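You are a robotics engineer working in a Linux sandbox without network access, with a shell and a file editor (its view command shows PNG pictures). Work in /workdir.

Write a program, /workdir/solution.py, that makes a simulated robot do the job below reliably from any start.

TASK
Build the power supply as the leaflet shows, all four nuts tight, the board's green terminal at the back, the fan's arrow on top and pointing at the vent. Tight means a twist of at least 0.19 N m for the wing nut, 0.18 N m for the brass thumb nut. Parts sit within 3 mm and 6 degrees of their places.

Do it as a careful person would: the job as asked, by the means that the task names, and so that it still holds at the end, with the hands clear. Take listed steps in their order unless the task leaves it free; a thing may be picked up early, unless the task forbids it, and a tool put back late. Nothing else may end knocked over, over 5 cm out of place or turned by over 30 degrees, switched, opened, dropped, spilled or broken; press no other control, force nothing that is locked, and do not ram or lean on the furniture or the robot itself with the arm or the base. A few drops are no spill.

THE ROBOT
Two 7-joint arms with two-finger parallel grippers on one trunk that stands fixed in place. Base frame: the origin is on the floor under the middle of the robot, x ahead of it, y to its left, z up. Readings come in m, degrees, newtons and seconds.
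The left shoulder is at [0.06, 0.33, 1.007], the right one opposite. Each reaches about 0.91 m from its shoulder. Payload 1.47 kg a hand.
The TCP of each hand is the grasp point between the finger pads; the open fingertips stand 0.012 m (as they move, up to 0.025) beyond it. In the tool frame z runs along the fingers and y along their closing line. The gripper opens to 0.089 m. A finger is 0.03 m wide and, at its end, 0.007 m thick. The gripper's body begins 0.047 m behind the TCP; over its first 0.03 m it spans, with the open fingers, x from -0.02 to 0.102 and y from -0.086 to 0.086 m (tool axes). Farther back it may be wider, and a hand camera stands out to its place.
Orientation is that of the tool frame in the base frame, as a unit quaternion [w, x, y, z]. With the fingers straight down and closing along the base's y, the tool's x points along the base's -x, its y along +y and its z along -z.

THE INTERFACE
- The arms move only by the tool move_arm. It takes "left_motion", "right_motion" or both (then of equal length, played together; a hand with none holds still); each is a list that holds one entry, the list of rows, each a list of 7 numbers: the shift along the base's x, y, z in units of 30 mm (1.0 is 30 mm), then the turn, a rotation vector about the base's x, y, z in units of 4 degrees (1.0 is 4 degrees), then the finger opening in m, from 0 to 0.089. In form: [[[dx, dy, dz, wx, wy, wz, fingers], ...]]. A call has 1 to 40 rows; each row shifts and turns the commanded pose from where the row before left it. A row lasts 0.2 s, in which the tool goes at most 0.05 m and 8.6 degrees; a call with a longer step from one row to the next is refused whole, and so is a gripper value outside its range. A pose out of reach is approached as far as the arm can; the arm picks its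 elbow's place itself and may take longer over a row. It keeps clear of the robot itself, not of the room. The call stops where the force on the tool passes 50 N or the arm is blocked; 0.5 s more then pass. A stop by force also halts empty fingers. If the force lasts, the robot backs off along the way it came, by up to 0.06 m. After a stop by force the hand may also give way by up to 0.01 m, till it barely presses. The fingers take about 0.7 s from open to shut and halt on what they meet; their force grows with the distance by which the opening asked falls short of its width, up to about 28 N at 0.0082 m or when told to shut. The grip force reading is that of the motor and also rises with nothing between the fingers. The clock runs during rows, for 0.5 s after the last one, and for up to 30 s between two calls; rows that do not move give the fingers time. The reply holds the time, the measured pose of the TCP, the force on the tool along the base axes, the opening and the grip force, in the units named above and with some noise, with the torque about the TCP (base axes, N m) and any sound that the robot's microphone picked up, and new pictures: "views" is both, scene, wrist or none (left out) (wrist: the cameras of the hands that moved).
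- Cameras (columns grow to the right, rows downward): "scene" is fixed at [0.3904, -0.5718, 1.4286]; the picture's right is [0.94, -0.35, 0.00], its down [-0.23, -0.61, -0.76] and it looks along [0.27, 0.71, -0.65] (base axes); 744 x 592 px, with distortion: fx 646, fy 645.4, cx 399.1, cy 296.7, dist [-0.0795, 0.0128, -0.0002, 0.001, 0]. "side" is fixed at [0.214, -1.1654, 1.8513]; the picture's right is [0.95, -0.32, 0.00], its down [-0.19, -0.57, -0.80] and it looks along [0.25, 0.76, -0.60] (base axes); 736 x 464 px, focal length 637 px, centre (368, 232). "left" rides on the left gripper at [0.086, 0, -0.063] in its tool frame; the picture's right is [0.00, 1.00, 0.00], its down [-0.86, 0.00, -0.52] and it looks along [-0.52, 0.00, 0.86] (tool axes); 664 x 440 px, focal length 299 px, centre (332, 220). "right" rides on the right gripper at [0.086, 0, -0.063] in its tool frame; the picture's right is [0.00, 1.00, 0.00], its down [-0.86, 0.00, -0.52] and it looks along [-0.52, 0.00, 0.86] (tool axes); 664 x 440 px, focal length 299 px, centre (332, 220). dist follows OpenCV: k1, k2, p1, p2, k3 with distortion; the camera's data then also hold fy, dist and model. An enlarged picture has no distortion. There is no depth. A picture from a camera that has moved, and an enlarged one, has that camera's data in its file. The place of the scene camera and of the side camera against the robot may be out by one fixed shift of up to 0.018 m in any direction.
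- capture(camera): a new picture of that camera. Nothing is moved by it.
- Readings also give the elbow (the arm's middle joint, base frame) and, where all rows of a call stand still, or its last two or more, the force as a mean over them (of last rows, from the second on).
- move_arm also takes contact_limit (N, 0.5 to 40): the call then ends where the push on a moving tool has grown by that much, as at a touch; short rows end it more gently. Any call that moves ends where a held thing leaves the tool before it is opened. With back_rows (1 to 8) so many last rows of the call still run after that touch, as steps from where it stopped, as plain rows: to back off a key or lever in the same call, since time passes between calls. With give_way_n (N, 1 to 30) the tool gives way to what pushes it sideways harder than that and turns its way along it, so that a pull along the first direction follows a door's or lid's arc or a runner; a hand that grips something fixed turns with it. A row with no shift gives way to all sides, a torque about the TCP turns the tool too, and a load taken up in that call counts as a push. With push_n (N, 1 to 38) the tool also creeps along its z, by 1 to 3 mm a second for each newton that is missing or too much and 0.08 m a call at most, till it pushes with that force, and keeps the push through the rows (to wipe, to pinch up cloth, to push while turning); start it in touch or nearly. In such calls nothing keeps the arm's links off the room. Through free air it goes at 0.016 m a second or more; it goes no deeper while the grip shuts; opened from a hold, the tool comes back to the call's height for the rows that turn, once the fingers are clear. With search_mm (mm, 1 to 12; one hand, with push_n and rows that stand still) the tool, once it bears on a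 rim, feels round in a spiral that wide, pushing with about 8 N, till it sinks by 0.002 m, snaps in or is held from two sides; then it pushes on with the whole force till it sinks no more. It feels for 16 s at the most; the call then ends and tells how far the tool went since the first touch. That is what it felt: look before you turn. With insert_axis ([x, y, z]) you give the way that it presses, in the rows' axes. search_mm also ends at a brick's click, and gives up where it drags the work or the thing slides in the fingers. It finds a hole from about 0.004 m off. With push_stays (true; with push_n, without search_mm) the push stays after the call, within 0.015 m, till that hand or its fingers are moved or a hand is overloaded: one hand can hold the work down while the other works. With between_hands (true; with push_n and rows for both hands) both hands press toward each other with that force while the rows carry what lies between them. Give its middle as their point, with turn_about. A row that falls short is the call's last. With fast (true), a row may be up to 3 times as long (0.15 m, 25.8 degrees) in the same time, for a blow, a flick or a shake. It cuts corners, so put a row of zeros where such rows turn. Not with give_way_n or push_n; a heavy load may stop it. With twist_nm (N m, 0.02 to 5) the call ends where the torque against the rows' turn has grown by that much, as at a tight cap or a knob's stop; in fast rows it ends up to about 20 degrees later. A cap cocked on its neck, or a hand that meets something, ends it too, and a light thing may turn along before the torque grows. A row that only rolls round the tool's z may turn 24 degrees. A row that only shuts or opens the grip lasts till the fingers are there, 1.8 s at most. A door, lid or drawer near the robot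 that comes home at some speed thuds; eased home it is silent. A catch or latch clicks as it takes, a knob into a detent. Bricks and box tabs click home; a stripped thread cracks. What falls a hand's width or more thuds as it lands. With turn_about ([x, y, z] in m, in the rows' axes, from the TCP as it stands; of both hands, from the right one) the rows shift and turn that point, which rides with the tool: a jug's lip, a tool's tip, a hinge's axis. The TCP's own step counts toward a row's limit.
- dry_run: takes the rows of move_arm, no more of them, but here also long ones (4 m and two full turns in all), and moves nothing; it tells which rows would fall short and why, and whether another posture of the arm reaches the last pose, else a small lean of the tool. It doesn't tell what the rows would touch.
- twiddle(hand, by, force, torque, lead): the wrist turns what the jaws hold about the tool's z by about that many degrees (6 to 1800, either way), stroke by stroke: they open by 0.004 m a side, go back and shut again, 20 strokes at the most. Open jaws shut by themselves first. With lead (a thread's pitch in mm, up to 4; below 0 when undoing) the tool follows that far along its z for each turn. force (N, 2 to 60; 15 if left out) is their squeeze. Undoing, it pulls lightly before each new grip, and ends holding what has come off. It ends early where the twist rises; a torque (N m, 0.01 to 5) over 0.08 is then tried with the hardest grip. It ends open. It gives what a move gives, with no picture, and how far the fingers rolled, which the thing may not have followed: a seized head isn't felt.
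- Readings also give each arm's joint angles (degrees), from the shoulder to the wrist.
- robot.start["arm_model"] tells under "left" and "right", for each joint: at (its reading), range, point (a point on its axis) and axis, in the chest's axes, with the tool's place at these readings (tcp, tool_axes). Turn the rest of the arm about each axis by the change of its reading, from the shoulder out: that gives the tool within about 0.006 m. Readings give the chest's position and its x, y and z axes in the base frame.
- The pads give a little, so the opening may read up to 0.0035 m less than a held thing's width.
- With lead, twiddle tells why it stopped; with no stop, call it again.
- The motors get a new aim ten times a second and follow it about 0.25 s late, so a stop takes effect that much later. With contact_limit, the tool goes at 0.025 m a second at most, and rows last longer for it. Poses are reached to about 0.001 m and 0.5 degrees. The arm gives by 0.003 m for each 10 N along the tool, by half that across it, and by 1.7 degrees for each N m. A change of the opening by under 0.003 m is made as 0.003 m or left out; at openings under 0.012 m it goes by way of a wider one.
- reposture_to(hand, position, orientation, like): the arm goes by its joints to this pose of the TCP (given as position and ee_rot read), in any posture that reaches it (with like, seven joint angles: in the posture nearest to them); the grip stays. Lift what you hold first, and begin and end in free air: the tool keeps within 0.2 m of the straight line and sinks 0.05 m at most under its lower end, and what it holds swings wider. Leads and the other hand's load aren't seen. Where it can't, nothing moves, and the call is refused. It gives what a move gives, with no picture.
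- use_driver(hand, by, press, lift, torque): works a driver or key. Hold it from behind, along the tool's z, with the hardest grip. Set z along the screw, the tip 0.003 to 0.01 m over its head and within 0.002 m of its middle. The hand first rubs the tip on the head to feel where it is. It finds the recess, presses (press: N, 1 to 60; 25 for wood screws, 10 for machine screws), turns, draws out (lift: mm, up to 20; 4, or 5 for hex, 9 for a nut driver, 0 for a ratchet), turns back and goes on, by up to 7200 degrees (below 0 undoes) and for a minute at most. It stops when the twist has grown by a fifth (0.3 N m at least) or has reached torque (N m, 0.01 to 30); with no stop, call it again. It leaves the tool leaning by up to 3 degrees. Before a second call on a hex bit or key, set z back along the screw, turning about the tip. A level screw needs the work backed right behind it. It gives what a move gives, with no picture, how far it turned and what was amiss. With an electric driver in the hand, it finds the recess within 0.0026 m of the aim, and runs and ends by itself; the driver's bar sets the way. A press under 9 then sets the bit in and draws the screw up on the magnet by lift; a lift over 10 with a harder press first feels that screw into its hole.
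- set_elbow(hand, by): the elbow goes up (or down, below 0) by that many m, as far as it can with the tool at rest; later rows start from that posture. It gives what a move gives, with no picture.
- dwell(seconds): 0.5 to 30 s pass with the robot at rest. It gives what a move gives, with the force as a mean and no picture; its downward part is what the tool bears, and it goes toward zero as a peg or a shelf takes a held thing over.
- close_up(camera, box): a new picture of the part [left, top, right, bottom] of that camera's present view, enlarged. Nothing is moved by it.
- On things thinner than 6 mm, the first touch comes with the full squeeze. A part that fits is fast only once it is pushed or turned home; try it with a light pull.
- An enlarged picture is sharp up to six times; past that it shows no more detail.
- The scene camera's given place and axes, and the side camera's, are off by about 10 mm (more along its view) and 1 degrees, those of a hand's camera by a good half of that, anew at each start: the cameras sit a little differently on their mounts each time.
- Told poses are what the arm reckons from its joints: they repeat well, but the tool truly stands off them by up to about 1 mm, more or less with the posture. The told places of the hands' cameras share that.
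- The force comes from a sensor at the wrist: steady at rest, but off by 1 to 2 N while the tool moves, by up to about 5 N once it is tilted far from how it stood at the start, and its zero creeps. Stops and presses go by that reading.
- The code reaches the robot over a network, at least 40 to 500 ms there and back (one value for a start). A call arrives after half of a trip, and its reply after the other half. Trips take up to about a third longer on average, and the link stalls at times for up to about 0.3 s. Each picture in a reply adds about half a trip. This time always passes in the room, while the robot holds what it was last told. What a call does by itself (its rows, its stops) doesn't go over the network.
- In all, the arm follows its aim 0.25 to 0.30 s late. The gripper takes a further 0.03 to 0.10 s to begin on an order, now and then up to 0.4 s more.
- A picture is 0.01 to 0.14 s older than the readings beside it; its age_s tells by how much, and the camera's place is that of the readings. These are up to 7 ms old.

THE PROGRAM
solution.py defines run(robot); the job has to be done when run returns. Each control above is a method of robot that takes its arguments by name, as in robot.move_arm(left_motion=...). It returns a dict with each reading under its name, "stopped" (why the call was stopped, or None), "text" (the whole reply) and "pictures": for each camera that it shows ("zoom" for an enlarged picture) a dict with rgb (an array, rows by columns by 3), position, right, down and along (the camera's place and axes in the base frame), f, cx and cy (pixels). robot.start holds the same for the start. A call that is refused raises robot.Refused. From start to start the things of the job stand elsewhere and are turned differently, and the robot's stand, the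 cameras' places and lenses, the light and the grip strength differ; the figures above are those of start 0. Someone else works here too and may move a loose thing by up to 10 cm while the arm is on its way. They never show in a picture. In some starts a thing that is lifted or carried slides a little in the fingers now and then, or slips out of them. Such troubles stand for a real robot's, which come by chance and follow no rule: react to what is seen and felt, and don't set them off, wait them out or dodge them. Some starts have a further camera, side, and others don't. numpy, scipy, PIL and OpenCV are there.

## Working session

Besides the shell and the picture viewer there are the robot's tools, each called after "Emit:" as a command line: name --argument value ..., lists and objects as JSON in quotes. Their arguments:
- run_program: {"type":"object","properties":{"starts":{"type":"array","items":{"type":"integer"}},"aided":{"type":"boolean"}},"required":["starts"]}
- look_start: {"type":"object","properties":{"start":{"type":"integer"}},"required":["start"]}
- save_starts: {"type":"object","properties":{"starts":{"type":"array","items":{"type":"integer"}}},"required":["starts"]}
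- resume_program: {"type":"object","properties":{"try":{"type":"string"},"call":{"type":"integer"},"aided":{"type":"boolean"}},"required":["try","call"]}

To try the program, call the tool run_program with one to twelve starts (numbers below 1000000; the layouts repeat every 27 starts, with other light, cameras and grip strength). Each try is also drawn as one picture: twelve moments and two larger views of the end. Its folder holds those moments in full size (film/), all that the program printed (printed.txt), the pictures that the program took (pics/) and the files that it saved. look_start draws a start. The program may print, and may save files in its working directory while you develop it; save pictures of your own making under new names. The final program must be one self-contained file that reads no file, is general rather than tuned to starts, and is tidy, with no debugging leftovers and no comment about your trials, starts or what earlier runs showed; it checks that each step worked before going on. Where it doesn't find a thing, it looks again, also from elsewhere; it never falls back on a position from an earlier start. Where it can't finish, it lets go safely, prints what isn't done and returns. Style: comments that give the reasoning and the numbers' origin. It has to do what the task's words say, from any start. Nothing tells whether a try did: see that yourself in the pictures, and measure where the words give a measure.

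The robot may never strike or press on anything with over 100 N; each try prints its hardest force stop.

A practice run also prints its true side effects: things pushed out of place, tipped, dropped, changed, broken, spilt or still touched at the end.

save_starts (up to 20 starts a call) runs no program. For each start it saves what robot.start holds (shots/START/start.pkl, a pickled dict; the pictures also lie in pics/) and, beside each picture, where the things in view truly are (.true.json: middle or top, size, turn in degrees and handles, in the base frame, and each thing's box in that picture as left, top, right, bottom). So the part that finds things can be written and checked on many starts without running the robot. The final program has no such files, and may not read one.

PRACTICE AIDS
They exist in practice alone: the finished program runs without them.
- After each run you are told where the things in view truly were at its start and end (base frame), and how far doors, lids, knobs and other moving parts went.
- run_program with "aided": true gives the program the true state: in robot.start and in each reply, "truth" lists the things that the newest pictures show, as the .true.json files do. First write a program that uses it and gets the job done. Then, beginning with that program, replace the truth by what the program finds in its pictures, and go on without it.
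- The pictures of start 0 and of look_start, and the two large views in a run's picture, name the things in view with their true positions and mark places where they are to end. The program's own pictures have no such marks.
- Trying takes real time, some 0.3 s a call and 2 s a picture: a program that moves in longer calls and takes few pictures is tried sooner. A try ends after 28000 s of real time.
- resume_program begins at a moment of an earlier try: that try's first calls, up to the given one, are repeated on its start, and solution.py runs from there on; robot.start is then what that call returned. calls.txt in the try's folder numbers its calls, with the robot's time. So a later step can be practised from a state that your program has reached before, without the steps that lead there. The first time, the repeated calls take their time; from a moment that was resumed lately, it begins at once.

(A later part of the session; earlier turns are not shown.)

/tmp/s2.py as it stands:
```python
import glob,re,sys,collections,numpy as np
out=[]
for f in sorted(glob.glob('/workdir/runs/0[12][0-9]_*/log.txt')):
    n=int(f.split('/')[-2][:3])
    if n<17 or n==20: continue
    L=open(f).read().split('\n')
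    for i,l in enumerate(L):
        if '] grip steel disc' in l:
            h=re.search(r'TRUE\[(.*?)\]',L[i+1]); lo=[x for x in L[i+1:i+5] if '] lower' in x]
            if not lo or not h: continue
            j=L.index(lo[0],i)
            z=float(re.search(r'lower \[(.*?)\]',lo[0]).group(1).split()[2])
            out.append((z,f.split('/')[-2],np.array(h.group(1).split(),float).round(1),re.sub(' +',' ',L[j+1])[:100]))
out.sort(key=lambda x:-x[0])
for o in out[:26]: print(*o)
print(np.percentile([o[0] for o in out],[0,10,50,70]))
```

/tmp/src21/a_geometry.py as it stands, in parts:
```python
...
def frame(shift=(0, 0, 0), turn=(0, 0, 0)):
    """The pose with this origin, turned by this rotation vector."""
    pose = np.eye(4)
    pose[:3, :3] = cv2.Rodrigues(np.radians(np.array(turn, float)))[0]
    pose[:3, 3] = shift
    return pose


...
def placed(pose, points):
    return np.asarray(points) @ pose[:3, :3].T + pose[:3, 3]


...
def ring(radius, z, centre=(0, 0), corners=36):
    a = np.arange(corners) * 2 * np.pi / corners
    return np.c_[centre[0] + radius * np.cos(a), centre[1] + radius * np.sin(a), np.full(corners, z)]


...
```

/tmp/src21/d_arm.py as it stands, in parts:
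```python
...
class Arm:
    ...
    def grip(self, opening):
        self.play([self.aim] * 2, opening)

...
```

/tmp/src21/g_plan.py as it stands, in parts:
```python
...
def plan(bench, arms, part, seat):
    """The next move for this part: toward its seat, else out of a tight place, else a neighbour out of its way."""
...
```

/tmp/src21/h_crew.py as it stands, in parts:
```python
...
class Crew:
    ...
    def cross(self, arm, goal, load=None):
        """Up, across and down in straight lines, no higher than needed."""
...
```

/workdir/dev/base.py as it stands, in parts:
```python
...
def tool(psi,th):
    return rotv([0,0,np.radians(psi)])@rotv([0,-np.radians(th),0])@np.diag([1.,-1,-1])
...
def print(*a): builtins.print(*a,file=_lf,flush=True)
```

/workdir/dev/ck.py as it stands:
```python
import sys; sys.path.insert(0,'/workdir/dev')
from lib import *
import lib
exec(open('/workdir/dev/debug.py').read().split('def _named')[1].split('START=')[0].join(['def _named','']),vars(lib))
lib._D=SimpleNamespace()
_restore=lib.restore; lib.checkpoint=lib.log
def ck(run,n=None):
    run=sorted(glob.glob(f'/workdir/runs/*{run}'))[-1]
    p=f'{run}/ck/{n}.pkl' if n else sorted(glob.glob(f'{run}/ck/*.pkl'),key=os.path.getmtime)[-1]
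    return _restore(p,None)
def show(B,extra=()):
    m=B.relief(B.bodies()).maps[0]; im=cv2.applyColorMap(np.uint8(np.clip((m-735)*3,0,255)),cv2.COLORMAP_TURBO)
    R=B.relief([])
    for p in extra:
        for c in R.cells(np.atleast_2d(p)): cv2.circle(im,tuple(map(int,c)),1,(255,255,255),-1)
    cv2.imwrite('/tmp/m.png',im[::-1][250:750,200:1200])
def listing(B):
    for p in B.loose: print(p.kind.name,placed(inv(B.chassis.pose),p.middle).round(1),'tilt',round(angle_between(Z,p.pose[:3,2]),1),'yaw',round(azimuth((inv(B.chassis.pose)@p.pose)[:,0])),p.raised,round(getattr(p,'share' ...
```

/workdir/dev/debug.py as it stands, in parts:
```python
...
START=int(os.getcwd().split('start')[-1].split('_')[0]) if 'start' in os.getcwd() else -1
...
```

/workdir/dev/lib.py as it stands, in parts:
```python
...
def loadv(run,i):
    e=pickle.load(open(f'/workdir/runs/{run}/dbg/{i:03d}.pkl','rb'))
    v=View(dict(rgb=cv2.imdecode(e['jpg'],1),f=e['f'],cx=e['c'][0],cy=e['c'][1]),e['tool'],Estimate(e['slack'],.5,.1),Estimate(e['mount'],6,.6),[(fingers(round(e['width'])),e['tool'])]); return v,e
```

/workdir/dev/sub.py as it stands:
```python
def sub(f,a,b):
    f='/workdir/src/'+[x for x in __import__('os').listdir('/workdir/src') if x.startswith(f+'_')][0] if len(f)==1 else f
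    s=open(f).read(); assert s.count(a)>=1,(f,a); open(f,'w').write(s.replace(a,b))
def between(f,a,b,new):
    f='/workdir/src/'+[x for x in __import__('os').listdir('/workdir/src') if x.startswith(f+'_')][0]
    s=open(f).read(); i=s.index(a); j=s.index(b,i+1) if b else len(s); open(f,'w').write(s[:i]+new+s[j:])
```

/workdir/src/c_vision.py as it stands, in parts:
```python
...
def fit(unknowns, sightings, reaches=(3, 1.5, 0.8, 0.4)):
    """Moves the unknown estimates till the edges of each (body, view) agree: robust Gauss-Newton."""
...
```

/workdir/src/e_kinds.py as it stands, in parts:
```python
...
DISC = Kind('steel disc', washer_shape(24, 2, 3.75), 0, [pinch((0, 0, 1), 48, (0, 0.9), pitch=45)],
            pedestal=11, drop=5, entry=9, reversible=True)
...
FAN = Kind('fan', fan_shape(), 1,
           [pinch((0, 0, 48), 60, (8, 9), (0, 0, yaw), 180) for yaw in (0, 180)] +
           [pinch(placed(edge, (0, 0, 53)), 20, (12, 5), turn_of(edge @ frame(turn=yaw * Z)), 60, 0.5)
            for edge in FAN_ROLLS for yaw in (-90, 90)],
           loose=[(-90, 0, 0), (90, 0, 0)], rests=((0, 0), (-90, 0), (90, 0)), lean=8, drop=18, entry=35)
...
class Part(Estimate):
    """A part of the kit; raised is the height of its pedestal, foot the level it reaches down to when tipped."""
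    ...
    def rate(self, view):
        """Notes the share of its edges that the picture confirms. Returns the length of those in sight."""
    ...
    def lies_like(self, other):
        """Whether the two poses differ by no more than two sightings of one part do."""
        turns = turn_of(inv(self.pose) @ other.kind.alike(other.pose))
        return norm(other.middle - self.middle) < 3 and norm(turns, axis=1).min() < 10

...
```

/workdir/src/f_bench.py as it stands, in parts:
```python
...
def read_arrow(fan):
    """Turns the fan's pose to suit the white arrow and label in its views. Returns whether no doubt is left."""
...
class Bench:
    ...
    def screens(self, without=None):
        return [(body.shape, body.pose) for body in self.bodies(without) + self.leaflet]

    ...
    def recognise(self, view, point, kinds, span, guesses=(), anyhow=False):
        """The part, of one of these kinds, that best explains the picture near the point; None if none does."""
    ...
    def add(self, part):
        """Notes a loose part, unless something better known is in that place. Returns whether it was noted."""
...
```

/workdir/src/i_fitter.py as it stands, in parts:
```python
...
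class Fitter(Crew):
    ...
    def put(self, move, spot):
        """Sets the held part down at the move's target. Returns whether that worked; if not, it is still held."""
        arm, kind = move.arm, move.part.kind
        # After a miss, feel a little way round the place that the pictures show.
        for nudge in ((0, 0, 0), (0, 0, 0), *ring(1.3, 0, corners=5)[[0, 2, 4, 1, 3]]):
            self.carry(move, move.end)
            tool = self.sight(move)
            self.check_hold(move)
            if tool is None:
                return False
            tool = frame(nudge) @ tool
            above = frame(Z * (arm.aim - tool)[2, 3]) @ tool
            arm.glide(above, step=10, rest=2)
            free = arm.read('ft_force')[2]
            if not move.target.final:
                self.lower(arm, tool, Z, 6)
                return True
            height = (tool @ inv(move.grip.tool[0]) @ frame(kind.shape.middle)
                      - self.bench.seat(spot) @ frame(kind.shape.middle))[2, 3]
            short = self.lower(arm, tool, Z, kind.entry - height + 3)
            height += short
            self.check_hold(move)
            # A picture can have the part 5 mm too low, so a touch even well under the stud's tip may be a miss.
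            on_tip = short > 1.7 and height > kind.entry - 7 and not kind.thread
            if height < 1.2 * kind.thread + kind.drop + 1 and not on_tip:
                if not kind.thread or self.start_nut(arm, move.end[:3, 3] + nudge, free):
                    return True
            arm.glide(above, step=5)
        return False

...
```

```bash
cd /workdir && cat dev/stage1.py dev/build.py; sed -i 's/grip steel disc/grip board/' /tmp/s2.py && python /tmp/s2.py | head -8 | cut -c1-150
```

```text
_run=run
_ALL=list(STEPS)
def run(robot):
    global STEPS
    STEPS=[_ALL[i] if isinstance(i,int) else (_ALL[i[0]][0],_ALL[i[0]][1][i[1]:i[1]+1]) for i in PARTS.get(START,range(8))]
    log('BEGIN',time.strftime('%H:%M:%S'))
    try: _run(Counted(robot))
    except Exception: log('CRASH',traceback.format_exc())
    usage()
import glob,sys,re
def source(dev=True):
    s=''.join(open(f).read() for f in sorted(glob.glob('/workdir/src/[a-y]_*.py')))
    if dev: return s
    return '\n'.join(l for l in s.split('\n') if '#DEV' not in l)
if __name__=='__main__':
    mode=sys.argv[1]
    s=source(mode!='final')
    if mode!='final':
        for extra in sys.argv[1:]: s+='\n\n'+open(f'/workdir/dev/{extra}.py').read()
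    open('/workdir/solution.py','w').write(s); compile(s,'solution.py','exec'); print(len(s.split('\n')),'lines')
6.62 018_start164 [ 0.6 -0.5 -1.8] [404s c214 p68] grip board 0 0.87 0.87 [-0.01 -0.01 -0.03] [ 0.05 -0.05 -0. ]
6.32 018_start164 [ 0.2 -0.7 -1.1] [413s c221 p69] grip board 0 0.86 0.86 [-0.02 -0.01 0. ] [-0.14 0.07 0.03]
6.3 018_start164 [ 0.5 -0.5 -1.9] [422s c228 p70] grip board 0 0.86 0.86 [-0.03 -0. -0. ] [ 0.04 -0.15 -0.05]
5.53 019_start197 [ 0.3 -0.1 -1.1] [340s c198 p66] grip board 3 0.86 0.57 [-1.74 -0.01 4.54] [-0.1 1.75 -0.11]
4.4 018_start166 [ 0.2 -0.1 -0.8] [370s c215 p58] grip board 0 0.84 0.84 [-0. -0.01 0.03] [ 0.11 -0.05 -0.05]
2.08 018_start167 [ 0.   0.7 -0.7] [433s c234 p68] examine True board 0.91 387.32 [ 180.82 -170.47 8.63] tilt 0.11 0 TRUE[ 0.2 0.6 -0.8
1.49 021_start248 [0.2 1.3 0.1] [401s c198 p51] examine True board 0.91 396.29 [ 180.03 -169.89 8.93] tilt 0.08 0 TRUE[-0.3 1.3 -0.3
0.79 018_start183 [-0.1  0.5 -1.2] [492s c295 p73] seated board 0.92 [-0.09 0.09 -0.58] yaw -76.25 TRUE[-0.2 0.6 -1.3] t0 y-76.0
```

```bash
cd /workdir && python - <<'E'
import sys; sys.path.insert(0,'/workdir/dev')
from sub import *
sub('i','''            if height < 1.2 * kind.thread + kind.drop + 1 and not on_tip:
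''','''            on_tip = on_tip and START != 268  #DEV
            if height < 1.2 * kind.thread + kind.drop + 1 and not on_tip:
''')
E
cat > /tmp/t2.py <<'E'
import sys; sys.path.insert(0,'/workdir/dev')
from ck import *
f=ck('021_start268',547); b=f.bench
v,e=loadv('021_start268',109); v.screens+=b.screens()
seat=b.seat((-100,0,35)); kind=DISC
trials=[Part(kind, seat @ frame(shift, 8 * np.cross(Z, shift)), 2, 6) for shift in ring(2.5, 7.5, corners=12)]
for t in trials: fit([t],[(t,v)],(2,1,.5)); t.rate(v)
r=max(trials,key=lambda t:t.share); print(r.share,b.add(r), r.lies_like(r), [r.lies_like(t) for t in trials])
m=plan(b,f.arms,r,seat); print(m.cost,m.target.final,m.grip.cost,m.tool[2,:3].round(2),m.arm.side)
for p in (115,116,121):
    v,e=loadv('021_start268',p); v.screens+=b.screens()
    pt=placed(b.seat((-22,0,35)),Z)
    print([x and x.share for x in (b.recognise(v,pt,[DISC],15),b.recognise(v,pt,[DISC],15,anyhow=True))])
fan=[p for p in b.loose if p.kind is FAN][0]; print(read_arrow(fan),fan.votes)
E
python /tmp/t2.py && python dev/build.py debug stage1 b16
```

```text
0.9402007266214043 True True [np.False_, np.False_, np.True_, np.True_, np.True_, np.False_, np.False_, np.False_, np.False_, np.False_, np.False_, np.False_]
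2.6552993712888875 True [0.71] [ 0.18  0.   -0.98] left
[None, None]
[None, None]
[None, None]
True [53.7  29.87  0.    0.    0.    0.    0.    0.  ]
2100 lines
```

Emit:
run_program --starts '[268,270,271,278,279,281,285,287,289,291,293,294]' --aided true

```text
start 268: the program ran to its end; ended at 1760 s after 937 calls; force stops 0; side effects: none; picture: runs/022_start268/film.png
truly, at the start (base frame, m): rubber pad middle [0.584, 0.153, 0.764], turned -98.0 degrees; ring transformer middle [0.775, 0.112, 0.768], turned 117.0 degrees; steel clamp disc middle [0.674, 0.14, 0.764], turned -98.0 degrees; rubber pad middle [0.598, 0.252, 0.764], turned -98.0 degrees; ring transformer middle [0.824, 0.207, 0.768], turned 105.0 degrees; steel clamp disc middle [0.688, 0.239, 0.764], turned -98.0 degrees; nylon spacer middle [0.501, -0.089, 0.759], turned 175.0 degrees; nylon spacer middle [0.554, -0.145, 0.759], turned 29.0 degrees; nylon spacer middle [0.595, -0.483, 0.747], turned 37.0 degrees; nylon spacer middle [0.471, -0.361, 0.759], turned 16.0 degrees; rectifier board middle [0.668, -0.293, 0.78], turned -98.0 degrees; cooling fan middle [0.688, -0.377, 0.782], turned 44.0 degrees; wing nut middle [0.516, 0.051, 0.759], turned 84.0 degrees; wing nut middle [0.5, -0.009, 0.758], turned 55.0 degrees; brass thumb nut middle [0.507, -0.133, 0.759], turned -146.0 degrees; brass thumb nut middle [0.493, -0.185, 0.759], turned -112.0 degrees
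truly, at the end (base frame, m): rubber pad middle [0.696, 0.02, 0.761], turned -134.0 degrees; ring transformer middle [0.696, 0.019, 0.779], turned 92.0 degrees; steel clamp disc middle [0.696, 0.02, 0.796], turned -111.0 degrees; rubber pad middle [0.685, -0.058, 0.761], turned -151.0 degrees; ring transformer middle [0.685, -0.058, 0.779], turned 62.0 degrees; steel clamp disc middle [0.686, -0.057, 0.796], turned -142.0 degrees; nylon spacer middle [0.715, -0.169, 0.767], turned -107.0 degrees; nylon spacer middle [0.632, -0.104, 0.767], turned 59.0 degrees; nylon spacer middle [0.624, -0.155, 0.767], turned -133.0 degrees; nylon spacer middle [0.723, -0.118, 0.767], turned 50.0 degrees; rectifier board middle [0.673, -0.137, 0.79], turned -99.0 degrees; cooling fan middle [0.664, -0.206, 0.79], turned -98.0 degrees; wing nut middle [0.685, -0.058, 0.806], turned -149.0 degrees; wing nut middle [0.696, 0.02, 0.806], turned 0.0 degrees; brass thumb nut middle [0.715, -0.169, 0.783], turned -125.0 degrees; brass thumb nut middle [0.632, -0.105, 0.783], turned -58.0 degrees
A setback: the fingers missed the wing nut.
The power supply is built.

start 270: the program ran to its end; ended at 1657 s after 1010 calls; force stops 0; side effects: none; picture: runs/022_start270/film.png
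truly, at the start (base frame, m): rubber pad middle [0.574, 0.279, 0.764], turned -88.0 degrees; ring transformer middle [0.741, 0.262, 0.768], turned 4.0 degrees; steel clamp disc middle [0.664, 0.282, 0.764], turned -88.0 degrees; rubber pad middle [0.571, 0.379, 0.764], turned -88.0 degrees; ring transformer middle [0.782, 0.483, 0.765], turned -32.0 degrees; steel clamp disc middle [0.661, 0.382, 0.764], turned -88.0 degrees; nylon spacer middle [0.548, -0.141, 0.759], turned -112.0 degrees; nylon spacer middle [0.676, -0.206, 0.759], turned -12.0 degrees; nylon spacer middle [0.556, -0.186, 0.759], turned 16.0 degrees; nylon spacer middle [0.662, -0.251, 0.759], turned 39.0 degrees; rectifier board middle [0.732, -0.147, 0.78], turned -88.0 degrees; cooling fan middle [0.852, -0.191, 0.777], turned 79.0 degrees; wing nut middle [0.534, 0.21, 0.759], turned -118.0 degrees; wing nut middle [0.593, 0.101, 0.759], turned -81.0 degrees; brass thumb nut middle [0.542, 0.01, 0.759], turned 118.0 degrees; brass thumb nut middle [0.555, -0.058, 0.759], turned -3.0 degrees
truly, at the end (base frame, m): rubber pad middle [0.707, 0.168, 0.761], turned -123.0 degrees; ring transformer middle [0.707, 0.167, 0.779], turned -45.0 degrees; steel clamp disc middle [0.708, 0.168, 0.796], turned -118.0 degrees; rubber pad middle [0.709, 0.089, 0.761], turned -145.0 degrees; ring transformer middle [0.71, 0.089, 0.779], turned -155.0 degrees; steel clamp disc middle [0.71, 0.089, 0.796], turned -112.0 degrees; nylon spacer middle [0.758, -0.015, 0.767], turned -134.0 degrees; nylon spacer middle [0.664, 0.035, 0.767], turned 13.0 degrees; nylon spacer middle [0.756, 0.036, 0.767], turned 55.0 degrees; nylon spacer middle [0.666, -0.018, 0.767], turned 143.0 degrees; rectifier board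 middle [0.712, 0.01, 0.79], turned -88.0 degrees; cooling fan middle [0.714, -0.06, 0.79], turned -89.0 degrees; wing nut middle [0.709, 0.089, 0.806], turned -15.0 degrees; wing nut middle [0.707, 0.167, 0.806], turned -21.0 degrees; brass thumb nut middle [0.758, -0.015, 0.783], turned 83.0 degrees; brass thumb nut middle [0.665, 0.034, 0.783], turned 23.0 degrees
A setback: the transformer slipped out of the fingers.
The power supply is built.

start 271: the program ran to its end; ended at 1748 s after 1020 calls; force stops 0; side effects: none; picture: runs/022_start271/film.png
truly, at the start (base frame, m): rubber pad middle [0.581, 0.143, 0.764], turned -94.0 degrees; ring transformer middle [0.635, 0.343, 0.763], turned -39.0 degrees; steel clamp disc middle [0.671, 0.137, 0.764], turned -94.0 degrees; rubber pad middle [0.587, 0.242, 0.764], turned -94.0 degrees; ring transformer middle [0.797, 0.331, 0.764], turned -86.0 degrees; steel clamp disc middle [0.677, 0.237, 0.764], turned -94.0 degrees; nylon spacer middle [0.523, 0.024, 0.759], turned 167.0 degrees; nylon spacer middle [0.593, -0.305, 0.759], turned -81.0 degrees; nylon spacer middle [0.558, -0.215, 0.759], turned -14.0 degrees; nylon spacer middle [0.505, -0.3, 0.759], turned -27.0 degrees; rectifier board middle [0.699, -0.296, 0.78], turned -94.0 degrees; cooling fan middle [0.697, -0.372, 0.782], turned 108.0 degrees; wing nut middle [0.559, -0.009, 0.759], turned -112.0 degrees; wing nut middle [0.511, -0.035, 0.759], turned -10.0 degrees; brass thumb nut middle [0.48, -0.181, 0.752], turned 88.0 degrees; brass thumb nut middle [0.472, -0.254, 0.752], turned -96.0 degrees
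truly, at the end (base frame, m): rubber pad middle [0.704, 0.02, 0.761], turned -137.0 degrees; ring transformer middle [0.7, -0.059, 0.779], turned -172.0 degrees; steel clamp disc middle [0.704, 0.019, 0.796], turned -90.0 degrees; rubber pad middle [0.7, -0.058, 0.761], turned -137.0 degrees; ring transformer middle [0.704, 0.02, 0.779], turned 140.0 degrees; steel clamp disc middle [0.7, -0.059, 0.796], turned -103.0 degrees; nylon spacer middle [0.742, -0.115, 0.767], turned 145.0 degrees; nylon spacer middle [0.65, -0.109, 0.767], turned -146.0 degrees; nylon spacer middle [0.739, -0.167, 0.767], turned 67.0 degrees; nylon spacer middle [0.647, -0.161, 0.767], turned 21.0 degrees; rectifier board middle [0.695, -0.138, 0.79], turned -94.0 degrees; cooling fan middle [0.691, -0.209, 0.79], turned -94.0 degrees; wing nut middle [0.704, 0.019, 0.806], turned 161.0 degrees; wing nut middle [0.699, -0.058, 0.806], turned 20.0 degrees; brass thumb nut middle [0.739, -0.167, 0.783], turned -176.0 degrees; brass thumb nut middle [0.65, -0.109, 0.783], turned -108.0 degrees
A setback: the steel disc slipped out of the fingers.
The power supply is built.

start 278: the program ran to its end; ended at 1526 s after 936 calls; force stops 0; side effects: none; picture: runs/022_start278/film.png
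truly, at the start (base frame, m): rubber pad middle [0.561, 0.205, 0.764], turned -92.0 degrees; ring transformer middle [0.521, 0.4, 0.766], turned -1.0 degrees; steel clamp disc middle [0.651, 0.202, 0.764], turned -92.0 degrees; rubber pad middle [0.565, 0.305, 0.764], turned -92.0 degrees; ring transformer middle [0.771, 0.345, 0.768], turned 169.0 degrees; steel clamp disc middle [0.655, 0.302, 0.764], turned -92.0 degrees; nylon spacer middle [0.79, -0.025, 0.759], turned 95.0 degrees; nylon spacer middle [0.51, -0.384, 0.759], turned 131.0 degrees; nylon spacer middle [0.436, -0.375, 0.747], turned -58.0 degrees; nylon spacer middle [0.576, -0.125, 0.759], turned 41.0 degrees; rectifier board middle [0.691, -0.23, 0.78], turned -92.0 degrees; cooling fan middle [0.666, -0.382, 0.782], turned 31.0 degrees; wing nut middle [0.576, 0.101, 0.759], turned 116.0 degrees; wing nut middle [0.503, 0.032, 0.759], turned -96.0 degrees; brass thumb nut middle [0.558, -0.059, 0.759], turned -76.0 degrees; brass thumb nut middle [0.513, -0.162, 0.759], turned -172.0 degrees
truly, at the end (base frame, m): rubber pad middle [0.689, 0.086, 0.761], turned -130.0 degrees; ring transformer middle [0.686, 0.008, 0.779], turned -148.0 degrees; steel clamp disc middle [0.689, 0.086, 0.796], turned -103.0 degrees; rubber pad middle [0.685, 0.007, 0.761], turned -135.0 degrees; ring transformer middle [0.689, 0.085, 0.779], turned 104.0 degrees; steel clamp disc middle [0.686, 0.008, 0.796], turned -99.0 degrees; nylon spacer middle [0.637, -0.044, 0.767], turned 157.0 degrees; nylon spacer middle [0.73, -0.048, 0.767], turned -108.0 degrees; nylon spacer middle [0.636, -0.096, 0.767], turned -84.0 degrees; nylon spacer middle [0.727, -0.099, 0.767], turned -3.0 degrees; rectifier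 board middle [0.683, -0.071, 0.79], turned -92.0 degrees; cooling fan middle [0.681, -0.142, 0.79], turned -92.0 degrees; wing nut middle [0.688, 0.086, 0.806], turned 158.0 degrees; wing nut middle [0.686, 0.008, 0.806], turned 37.0 degrees; brass thumb nut middle [0.728, -0.1, 0.783], turned -72.0 degrees; brass thumb nut middle [0.638, -0.045, 0.783], turned -123.0 degrees
A setback: the steel disc slipped out of the fingers.
A setback: the wing nut is not where it was.
The power supply is built.

start 279: the program ran to its end; ended at 2163 s after 1162 calls; force stops 1, the hardest at 50 N; side effects: none; picture: runs/022_start279/film.png
truly, at the start (base frame, m): rubber pad middle [0.508, 0.219, 0.764], turned -88.0 degrees; ring transformer middle [0.693, 0.224, 0.768], turned -88.0 degrees; steel clamp disc middle [0.598, 0.222, 0.764], turned -88.0 degrees; rubber pad middle [0.505, 0.319, 0.764], turned -88.0 degrees; ring transformer middle [0.555, 0.421, 0.764], turned 58.0 degrees; steel clamp disc middle [0.595, 0.321, 0.764], turned -88.0 degrees; nylon spacer middle [0.463, -0.344, 0.759], turned 61.0 degrees; nylon spacer middle [0.491, -0.139, 0.759], turned -37.0 degrees; nylon spacer middle [0.482, -0.219, 0.759], turned 42.0 degrees; nylon spacer middle [0.627, -0.381, 0.759], turned -171.0 degrees; rectifier board middle [0.665, -0.207, 0.78], turned -88.0 degrees; cooling fan middle [0.632, -0.328, 0.782], turned -29.0 degrees; wing nut middle [0.432, 0.112, 0.75], turned -11.0 degrees; wing nut middle [0.502, 0.059, 0.761], turned 2.0 degrees; brass thumb nut middle [0.482, -0.027, 0.759], turned 137.0 degrees; brass thumb nut middle [0.433, -0.141, 0.747], turned -50.0 degrees
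truly, at the end (base frame, m): rubber pad middle [0.59, 0.081, 0.761], turned -142.0 degrees; ring transformer middle [0.59, 0.081, 0.779], turned -103.0 degrees; steel clamp disc middle [0.591, 0.081, 0.796], turned -119.0 degrees; rubber pad middle [0.609, 0.004, 0.761], turned -175.0 degrees; ring transformer middle [0.61, 0.004, 0.779], turned 108.0 degrees; steel clamp disc middle [0.609, 0.004, 0.796], turned -114.0 degrees; nylon spacer middle [0.68, -0.087, 0.767], turned -101.0 degrees; nylon spacer middle [0.578, -0.059, 0.767], turned -31.0 degrees; nylon spacer middle [0.667, -0.036, 0.767], turned 165.0 degrees; nylon spacer middle [0.591, -0.109, 0.767], turned -23.0 degrees; rectifier board middle [0.63, -0.073, 0.79], turned -76.0 degrees; cooling fan middle [0.647, -0.141, 0.79], turned -76.0 degrees; wing nut middle [0.609, 0.005, 0.806], turned -70.0 degrees; wing nut middle [0.59, 0.08, 0.806], turned -21.0 degrees; brass thumb nut middle [0.68, -0.087, 0.783], turned 119.0 degrees; brass thumb nut middle [0.578, -0.059, 0.783], turned -25.0 degrees
A setback: the spacer slipped out of the fingers.
A setback: the steel disc slipped out of the fingers.
A setback: the fingers missed the wing nut.
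A setback: the fingers missed the wing nut.
A setback: the fingers missed the wing nut.
A setback: the fingers missed the wing nut.
A setback: the wing nut is not where it was.
The power supply is built.

start 281: the program ran to its end; ended at 1490 s after 881 calls; force stops 0; side effects: none; picture: runs/022_start281/film.png
truly, at the start (base frame, m): rubber pad middle [0.562, 0.222, 0.764], turned -99.0 degrees; ring transformer middle [0.777, 0.175, 0.768], turned -135.0 degrees; steel clamp disc middle [0.651, 0.208, 0.764], turned -99.0 degrees; rubber pad middle [0.577, 0.321, 0.764], turned -99.0 degrees; ring transformer middle [0.784, 0.277, 0.768], turned -171.0 degrees; steel clamp disc middle [0.666, 0.307, 0.764], turned -99.0 degrees; nylon spacer middle [0.477, 0.091, 0.759], turned 169.0 degrees; nylon spacer middle [0.537, -0.092, 0.759], turned 152.0 degrees; nylon spacer middle [0.471, -0.368, 0.759], turned 60.0 degrees; nylon spacer middle [0.743, -0.239, 0.747], turned -154.0 degrees; rectifier board middle [0.64, -0.225, 0.78], turned -99.0 degrees; cooling fan middle [0.583, -0.318, 0.782], turned 59.0 degrees; wing nut middle [0.499, 0.123, 0.759], turned 126.0 degrees; wing nut middle [0.528, 0.065, 0.761], turned -9.0 degrees; brass thumb nut middle [0.543, -0.044, 0.759], turned -144.0 degrees; brass thumb nut middle [0.45, -0.153, 0.759], turned -17.0 degrees
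truly, at the end (base frame, m): rubber pad middle [0.675, 0.087, 0.761], turned -164.0 degrees; ring transformer middle [0.676, 0.087, 0.779], turned 175.0 degrees; steel clamp disc middle [0.675, 0.086, 0.796], turned -125.0 degrees; rubber pad middle [0.663, 0.009, 0.761], turned -171.0 degrees; ring transformer middle [0.663, 0.01, 0.779], turned 105.0 degrees; steel clamp disc middle [0.664, 0.01, 0.796], turned -96.0 degrees; nylon spacer middle [0.701, -0.052, 0.767], turned 160.0 degrees; nylon spacer middle [0.692, -0.103, 0.767], turned -123.0 degrees; nylon spacer middle [0.601, -0.088, 0.767], turned 102.0 degrees; nylon spacer middle [0.609, -0.036, 0.767], turned -79.0 degrees; rectifier board middle [0.65, -0.07, 0.79], turned -100.0 degrees; cooling fan middle [0.64, -0.139, 0.79], turned -99.0 degrees; wing nut middle [0.663, 0.009, 0.806], turned 23.0 degrees; wing nut middle [0.676, 0.086, 0.806], turned -28.0 degrees; brass thumb nut middle [0.692, -0.103, 0.783], turned -169.0 degrees; brass thumb nut middle [0.609, -0.037, 0.783], turned 17.0 degrees
A setback: the spacer is not where it was.
The power supply is built.

start 285: the program ran to its end; ended at 1781 s after 962 calls; force stops 0; side effects: none; picture: runs/022_start285/film.png
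truly, at the start (base frame, m): rubber pad middle [0.471, 0.464, 0.764], turned -75.0 degrees; ring transformer middle [0.649, 0.497, 0.768], turned 68.0 degrees; steel clamp disc middle [0.558, 0.487, 0.764], turned -75.0 degrees; rubber pad middle [0.445, 0.56, 0.764], turned -75.0 degrees; ring transformer middle [0.617, 0.628, 0.768], turned 47.0 degrees; steel clamp disc middle [0.532, 0.583, 0.764], turned -75.0 degrees; nylon spacer middle [0.783, -0.049, 0.759], turned 19.0 degrees; nylon spacer middle [0.755, 0.033, 0.759], turned 31.0 degrees; nylon spacer middle [0.645, -0.008, 0.759], turned -175.0 degrees; nylon spacer middle [0.516, -0.009, 0.747], turned 41.0 degrees; rectifier board middle [0.722, 0.086, 0.78], turned -75.0 degrees; cooling fan middle [0.704, 0.001, 0.782], turned -47.0 degrees; wing nut middle [0.422, 0.355, 0.749], turned 81.0 degrees; wing nut middle [0.483, 0.31, 0.759], turned 159.0 degrees; brass thumb nut middle [0.468, 0.164, 0.751], turned -10.0 degrees; brass thumb nut middle [0.503, 0.123, 0.759], turned 80.0 degrees
truly, at the end (base frame, m): rubber pad middle [0.626, 0.386, 0.761], turned -86.0 degrees; ring transformer middle [0.626, 0.386, 0.779], turned 17.0 degrees; steel clamp disc middle [0.626, 0.386, 0.796], turned -67.0 degrees; rubber pad middle [0.645, 0.311, 0.761], turned -84.0 degrees; ring transformer middle [0.645, 0.31, 0.779], turned -57.0 degrees; steel clamp disc middle [0.645, 0.311, 0.796], turned -109.0 degrees; nylon spacer middle [0.626, 0.197, 0.767], turned -19.0 degrees; nylon spacer middle [0.613, 0.248, 0.767], turned -54.0 degrees; nylon spacer middle [0.703, 0.27, 0.767], turned 115.0 degrees; nylon spacer middle [0.715, 0.219, 0.767], turned -51.0 degrees; rectifier board middle [0.664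, 0.233, 0.79], turned -76.0 degrees; cooling fan middle [0.682, 0.166, 0.79], turned -76.0 degrees; wing nut middle [0.645, 0.31, 0.806], turned 174.0 degrees; wing nut middle [0.626, 0.386, 0.806], turned -5.0 degrees; brass thumb nut middle [0.613, 0.247, 0.783], turned -26.0 degrees; brass thumb nut middle [0.715, 0.219, 0.783], turned 138.0 degrees
A setback: the wing nut slipped out of the fingers.
A setback: the wing nut slipped out of the fingers.
The power supply is built.

start 287: the program ran to its end; ended at 2079 s after 1029 calls; force stops 1, the hardest at 50 N; side effects: none; picture: runs/022_start287/film.png
truly, at the start (base frame, m): rubber pad middle [0.531, 0.32, 0.764], turned -82.0 degrees; ring transformer middle [0.608, 0.505, 0.768], turned 96.0 degrees; steel clamp disc middle [0.62, 0.333, 0.764], turned -82.0 degrees; rubber pad middle [0.517, 0.419, 0.764], turned -82.0 degrees; ring transformer middle [0.708, 0.352, 0.768], turned -31.0 degrees; steel clamp disc middle [0.606, 0.432, 0.764], turned -82.0 degrees; nylon spacer middle [0.498, 0.018, 0.747], turned -91.0 degrees; nylon spacer middle [0.513, -0.122, 0.747], turned -75.0 degrees; nylon spacer middle [0.645, -0.201, 0.759], turned 52.0 degrees; nylon spacer middle [0.65, -0.104, 0.759], turned 124.0 degrees; rectifier board middle [0.737, -0.085, 0.78], turned -82.0 degrees; cooling fan middle [0.805, -0.225, 0.782], turned 93.0 degrees; wing nut middle [0.493, 0.262, 0.759], turned -19.0 degrees; wing nut middle [0.546, 0.173, 0.759], turned 105.0 degrees; brass thumb nut middle [0.531, 0.063, 0.759], turned 8.0 degrees; brass thumb nut middle [0.5, -0.037, 0.752], turned -80.0 degrees
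truly, at the end (base frame, m): rubber pad middle [0.672, 0.237, 0.761], turned -145.0 degrees; ring transformer middle [0.687, 0.16, 0.779], turned 24.0 degrees; steel clamp disc middle [0.671, 0.236, 0.796], turned -104.0 degrees; rubber pad middle [0.688, 0.16, 0.761], turned 179.0 degrees; ring transformer middle [0.672, 0.236, 0.779], turned -79.0 degrees; steel clamp disc middle [0.688, 0.161, 0.796], turned -99.0 degrees; nylon spacer middle [0.653, 0.099, 0.767], turned -168.0 degrees; nylon spacer middle [0.664, 0.048, 0.767], turned 142.0 degrees; nylon spacer middle [0.754, 0.066, 0.767], turned 140.0 degrees; rectifier board middle [0.703, 0.082, 0.79], turned -79.0 degrees; cooling fan middle [0.717, 0.014, 0.79], turned -78.0 degrees; wing nut middle [0.687, 0.16, 0.806], turned 169.0 degrees; wing nut middle [0.672, 0.237, 0.806], turned 171.0 degrees; brass thumb nut middle [0.754, 0.066, 0.783], turned 46.0 degrees; brass thumb nut middle [0.653, 0.098, 0.783], turned -158.0 degrees
A setback: the thumb nut slipped out of the fingers.
The power supply is built.

start 289: the program ran to its end; ended at 2823 s after 1917 calls; force stops 0; side effects: none; picture: runs/022_start289/film.png
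truly, at the start (base frame, m): rubber pad middle [0.539, 0.278, 0.764], turned -85.0 degrees; ring transformer middle [0.735, 0.31, 0.768], turned 21.0 degrees; steel clamp disc middle [0.628, 0.286, 0.764], turned -85.0 degrees; rubber pad middle [0.529, 0.377, 0.764], turned -85.0 degrees; ring transformer middle [0.717, 0.442, 0.768], turned 104.0 degrees; steel clamp disc middle [0.619, 0.386, 0.764], turned -85.0 degrees; nylon spacer middle [0.617, -0.259, 0.759], turned 20.0 degrees; nylon spacer middle [0.478, -0.212, 0.747], turned 159.0 degrees; nylon spacer middle [0.638, -0.095, 0.759], turned 106.0 degrees; nylon spacer middle [0.7, -0.298, 0.759], turned 4.0 degrees; rectifier board middle [0.724, -0.136, 0.78], turned -85.0 degrees; cooling fan middle [0.757, -0.236, 0.782], turned 6.0 degrees; wing nut middle [0.577, 0.179, 0.759], turned -81.0 degrees; wing nut middle [0.491, 0.112, 0.759], turned 33.0 degrees; brass thumb nut middle [0.477, 0.032, 0.752], turned -89.0 degrees; brass thumb nut middle [0.567, -0.072, 0.759], turned 92.0 degrees
truly, at the end (base frame, m): rubber pad middle [0.689, 0.171, 0.761], turned -105.0 degrees; ring transformer middle [0.689, 0.17, 0.779], turned -30.0 degrees; steel clamp disc middle [0.69, 0.17, 0.796], turned -86.0 degrees; rubber pad middle [0.692, 0.093, 0.761], turned -121.0 degrees; ring transformer middle [0.693, 0.092, 0.779], turned 11.0 degrees; steel clamp disc middle [0.692, 0.092, 0.796], turned -114.0 degrees; nylon spacer middle [0.74, 0.04, 0.767], turned -170.0 degrees; nylon spacer middle [0.742, -0.011, 0.767], turned 107.0 degrees; nylon spacer middle [0.65, -0.015, 0.767], turned 90.0 degrees; rectifier board middle [0.696, 0.012, 0.79], turned -88.0 degrees; cooling fan middle [0.698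, -0.057, 0.79], turned -88.0 degrees; wing nut middle [0.689, 0.17, 0.806], turned -56.0 degrees; wing nut middle [0.692, 0.092, 0.806], turned 144.0 degrees; brass thumb nut middle [0.648, 0.037, 0.783], turned -118.0 degrees; brass thumb nut middle [0.742, -0.012, 0.783], turned 81.0 degrees
A setback: the spacer is not where it was.
A setback: the thumb nut is not where it was.
A setback: the thumb nut is not where it was.
A setback: there is no way to take the thumb nut.
A setback: the fingers missed the thumb nut.
The power supply is built.

start 291: the program ran to its end; ended at 1624 s after 970 calls; force stops 0; side effects: none; picture: runs/022_start291/film.png
truly, at the start (base frame, m): rubber pad middle [0.483, 0.338, 0.764], turned -76.0 degrees; ring transformer middle [0.626, 0.581, 0.764], turned -60.0 degrees; steel clamp disc middle [0.57, 0.359, 0.764], turned -76.0 degrees; rubber pad middle [0.459, 0.435, 0.764], turned -76.0 degrees; ring transformer middle [0.661, 0.416, 0.768], turned 103.0 degrees; steel clamp disc middle [0.546, 0.456, 0.764], turned -76.0 degrees; nylon spacer middle [0.52, -0.244, 0.747], turned 98.0 degrees; nylon spacer middle [0.554, -0.113, 0.759], turned 159.0 degrees; nylon spacer middle [0.829, -0.034, 0.747], turned -6.0 degrees; nylon spacer middle [0.632, -0.039, 0.759], turned -41.0 degrees; rectifier board middle [0.726, -0.045, 0.78], turned -76.0 degrees; cooling fan middle [0.83, -0.086, 0.782], turned 105.0 degrees; wing nut middle [0.47, 0.265, 0.759], turned 13.0 degrees; wing nut middle [0.45, 0.208, 0.759], turned -82.0 degrees; brass thumb nut middle [0.535, 0.083, 0.759], turned -76.0 degrees; brass thumb nut middle [0.591, -0.027, 0.759], turned -79.0 degrees
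truly, at the end (base frame, m): rubber pad middle [0.636, 0.26, 0.761], turned -140.0 degrees; ring transformer middle [0.653, 0.183, 0.779], turned 142.0 degrees; steel clamp disc middle [0.636, 0.259, 0.796], turned -103.0 degrees; rubber pad middle [0.653, 0.183, 0.761], turned -99.0 degrees; ring transformer middle [0.636, 0.26, 0.779], turned 50.0 degrees; steel clamp disc middle [0.653, 0.184, 0.796], turned -91.0 degrees; nylon spacer middle [0.631, 0.071, 0.767], turned 131.0 degrees; nylon spacer middle [0.71, 0.142, 0.767], turned -113.0 degrees; nylon spacer middle [0.72, 0.091, 0.767], turned -153.0 degrees; rectifier board middle [0.67, 0.106, 0.79], turned -78.0 degrees; cooling fan middle [0.686, 0.038, 0.79], turned -77.0 degrees; wing nut middle [0.653, 0.184, 0.806], turned -179.0 degrees; wing nut middle [0.636, 0.26, 0.806], turned 170.0 degrees; brass thumb nut middle [0.721, 0.091, 0.783], turned -49.0 degrees; brass thumb nut middle [0.62, 0.121, 0.783], turned -83.0 degrees
A setback: the fingers missed the wing nut.
The power supply is built.

start 293: the program ran to its end; ended at 2012 s after 1116 calls; force stops 1, the hardest at 50 N; side effects: none; picture: runs/022_start293/film.png
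truly, at the start (base frame, m): rubber pad middle [0.548, 0.156, 0.764], turned -102.0 degrees; ring transformer middle [0.688, 0.327, 0.765], turned -10.0 degrees; steel clamp disc middle [0.636, 0.138, 0.764], turned -102.0 degrees; rubber pad middle [0.568, 0.254, 0.764], turned -102.0 degrees; ring transformer middle [0.821, 0.231, 0.765], turned -61.0 degrees; steel clamp disc middle [0.656, 0.236, 0.764], turned -102.0 degrees; nylon spacer middle [0.639, -0.475, 0.759], turned -92.0 degrees; nylon spacer middle [0.55, -0.397, 0.759], turned -87.0 degrees; nylon spacer middle [0.408, -0.316, 0.759], turned 148.0 degrees; nylon spacer middle [0.65, -0.384, 0.759], turned -115.0 degrees; rectifier board middle [0.603, -0.294, 0.78], turned -102.0 degrees; cooling fan middle [0.729, -0.366, 0.75], turned 145.0 degrees; wing nut middle [0.489, 0.072, 0.759], turned -1.0 degrees; wing nut middle [0.484, 0.01, 0.759], turned 170.0 degrees; brass thumb nut middle [0.506, -0.141, 0.759], turned 25.0 degrees; brass thumb nut middle [0.439, -0.144, 0.759], turned -175.0 degrees
truly, at the end (base frame, m): rubber pad middle [0.651, 0.017, 0.761], turned -155.0 degrees; ring transformer middle [0.635, -0.059, 0.779], turned -151.0 degrees; steel clamp disc middle [0.652, 0.017, 0.796], turned -101.0 degrees; rubber pad middle [0.635, -0.059, 0.761], turned -161.0 degrees; ring transformer middle [0.651, 0.017, 0.779], turned -135.0 degrees; steel clamp disc middle [0.636, -0.059, 0.796], turned -138.0 degrees; nylon spacer middle [0.568, -0.152, 0.767], turned -36.0 degrees; nylon spacer middle [0.67, -0.121, 0.767], turned -30.0 degrees; nylon spacer middle [0.658, -0.172, 0.767], turned -123.0 degrees; nylon spacer middle [0.579, -0.102, 0.767], turned -29.0 degrees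; rectifier board middle [0.619, -0.137, 0.79], turned -102.0 degrees; cooling fan middle [0.604, -0.205, 0.79], turned -102.0 degrees; wing nut middle [0.651, 0.017, 0.806], turned 149.0 degrees; wing nut middle [0.635, -0.059, 0.806], turned -150.0 degrees; brass thumb nut middle [0.658, -0.172, 0.783], turned 52.0 degrees; brass thumb nut middle [0.579, -0.102, 0.783], turned -140.0 degrees
A setback: the fingers missed the wing nut.
A setback: the wing nut is not where it was.
A setback: the left arm was stopped: stopped in row 6 (left hand): the held thing left the tool; the commanded pose is now the measured one.
A setback: the fan slipped out of the fingers.
The power supply is built.

start 294: the program ran to its end; ended at 1985 s after 1004 calls; force stops 1, the hardest at 50 N; side effects: none; picture: runs/022_start294/film.png
truly, at the start (base frame, m): rubber pad middle [0.632, 0.224, 0.764], turned -96.0 degrees; ring transformer middle [0.621, 0.409, 0.768], turned 139.0 degrees; steel clamp disc middle [0.722, 0.214, 0.764], turned -96.0 degrees; rubber pad middle [0.643, 0.323, 0.764], turned -96.0 degrees; ring transformer middle [0.875, 0.328, 0.768], turned -127.0 degrees; steel clamp disc middle [0.733, 0.314, 0.764], turned -96.0 degrees; nylon spacer middle [0.752, -0.417, 0.747], turned -132.0 degrees; nylon spacer middle [0.588, -0.069, 0.759], turned 142.0 degrees; nylon spacer middle [0.529, 0.006, 0.747], turned 9.0 degrees; nylon spacer middle [0.549, -0.363, 0.759], turned 89.0 degrees; rectifier board middle [0.73, -0.219, 0.78], turned -96.0 degrees; cooling fan middle [0.712, -0.345, 0.782], turned 98.0 degrees; wing nut middle [0.611, 0.121, 0.761], turned -6.0 degrees; wing nut middle [0.548, 0.069, 0.759], turned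 -76.0 degrees; brass thumb nut middle [0.614, -0.126, 0.759], turned 150.0 degrees; brass thumb nut middle [0.521, -0.174, 0.759], turned -82.0 degrees
truly, at the end (base frame, m): rubber pad middle [0.749, 0.098, 0.761], turned -140.0 degrees; ring transformer middle [0.739, 0.019, 0.779], turned 110.0 degrees; steel clamp disc middle [0.748, 0.096, 0.796], turned -112.0 degrees; rubber pad middle [0.739, 0.019, 0.761], turned -141.0 degrees; ring transformer middle [0.748, 0.097, 0.779], turned 153.0 degrees; steel clamp disc middle [0.74, 0.02, 0.796], turned -118.0 degrees; nylon spacer middle [0.683, -0.081, 0.767], turned 52.0 degrees; nylon spacer middle [0.775, -0.09, 0.767], turned 134.0 degrees; nylon spacer middle [0.688, -0.029, 0.767], turned 3.0 degrees; nylon spacer middle [0.78, -0.04, 0.767], turned 146.0 degrees; rectifier board middle [0.731, -0.06, 0.79], turned -96.0 degrees; cooling fan middle [0.724, -0.129, 0.79], turned -96.0 degrees; wing nut middle [0.748, 0.097, 0.806], turned -25.0 degrees; wing nut middle [0.74, 0.019, 0.806], turned -10.0 degrees; brass thumb nut middle [0.775, -0.091, 0.783], turned 150.0 degrees; brass thumb nut middle [0.689, -0.03, 0.783], turned -122.0 degrees
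A setback: the fingers missed the wing nut.
A setback: the wing nut slipped out of the fingers.
The power supply is built.
```

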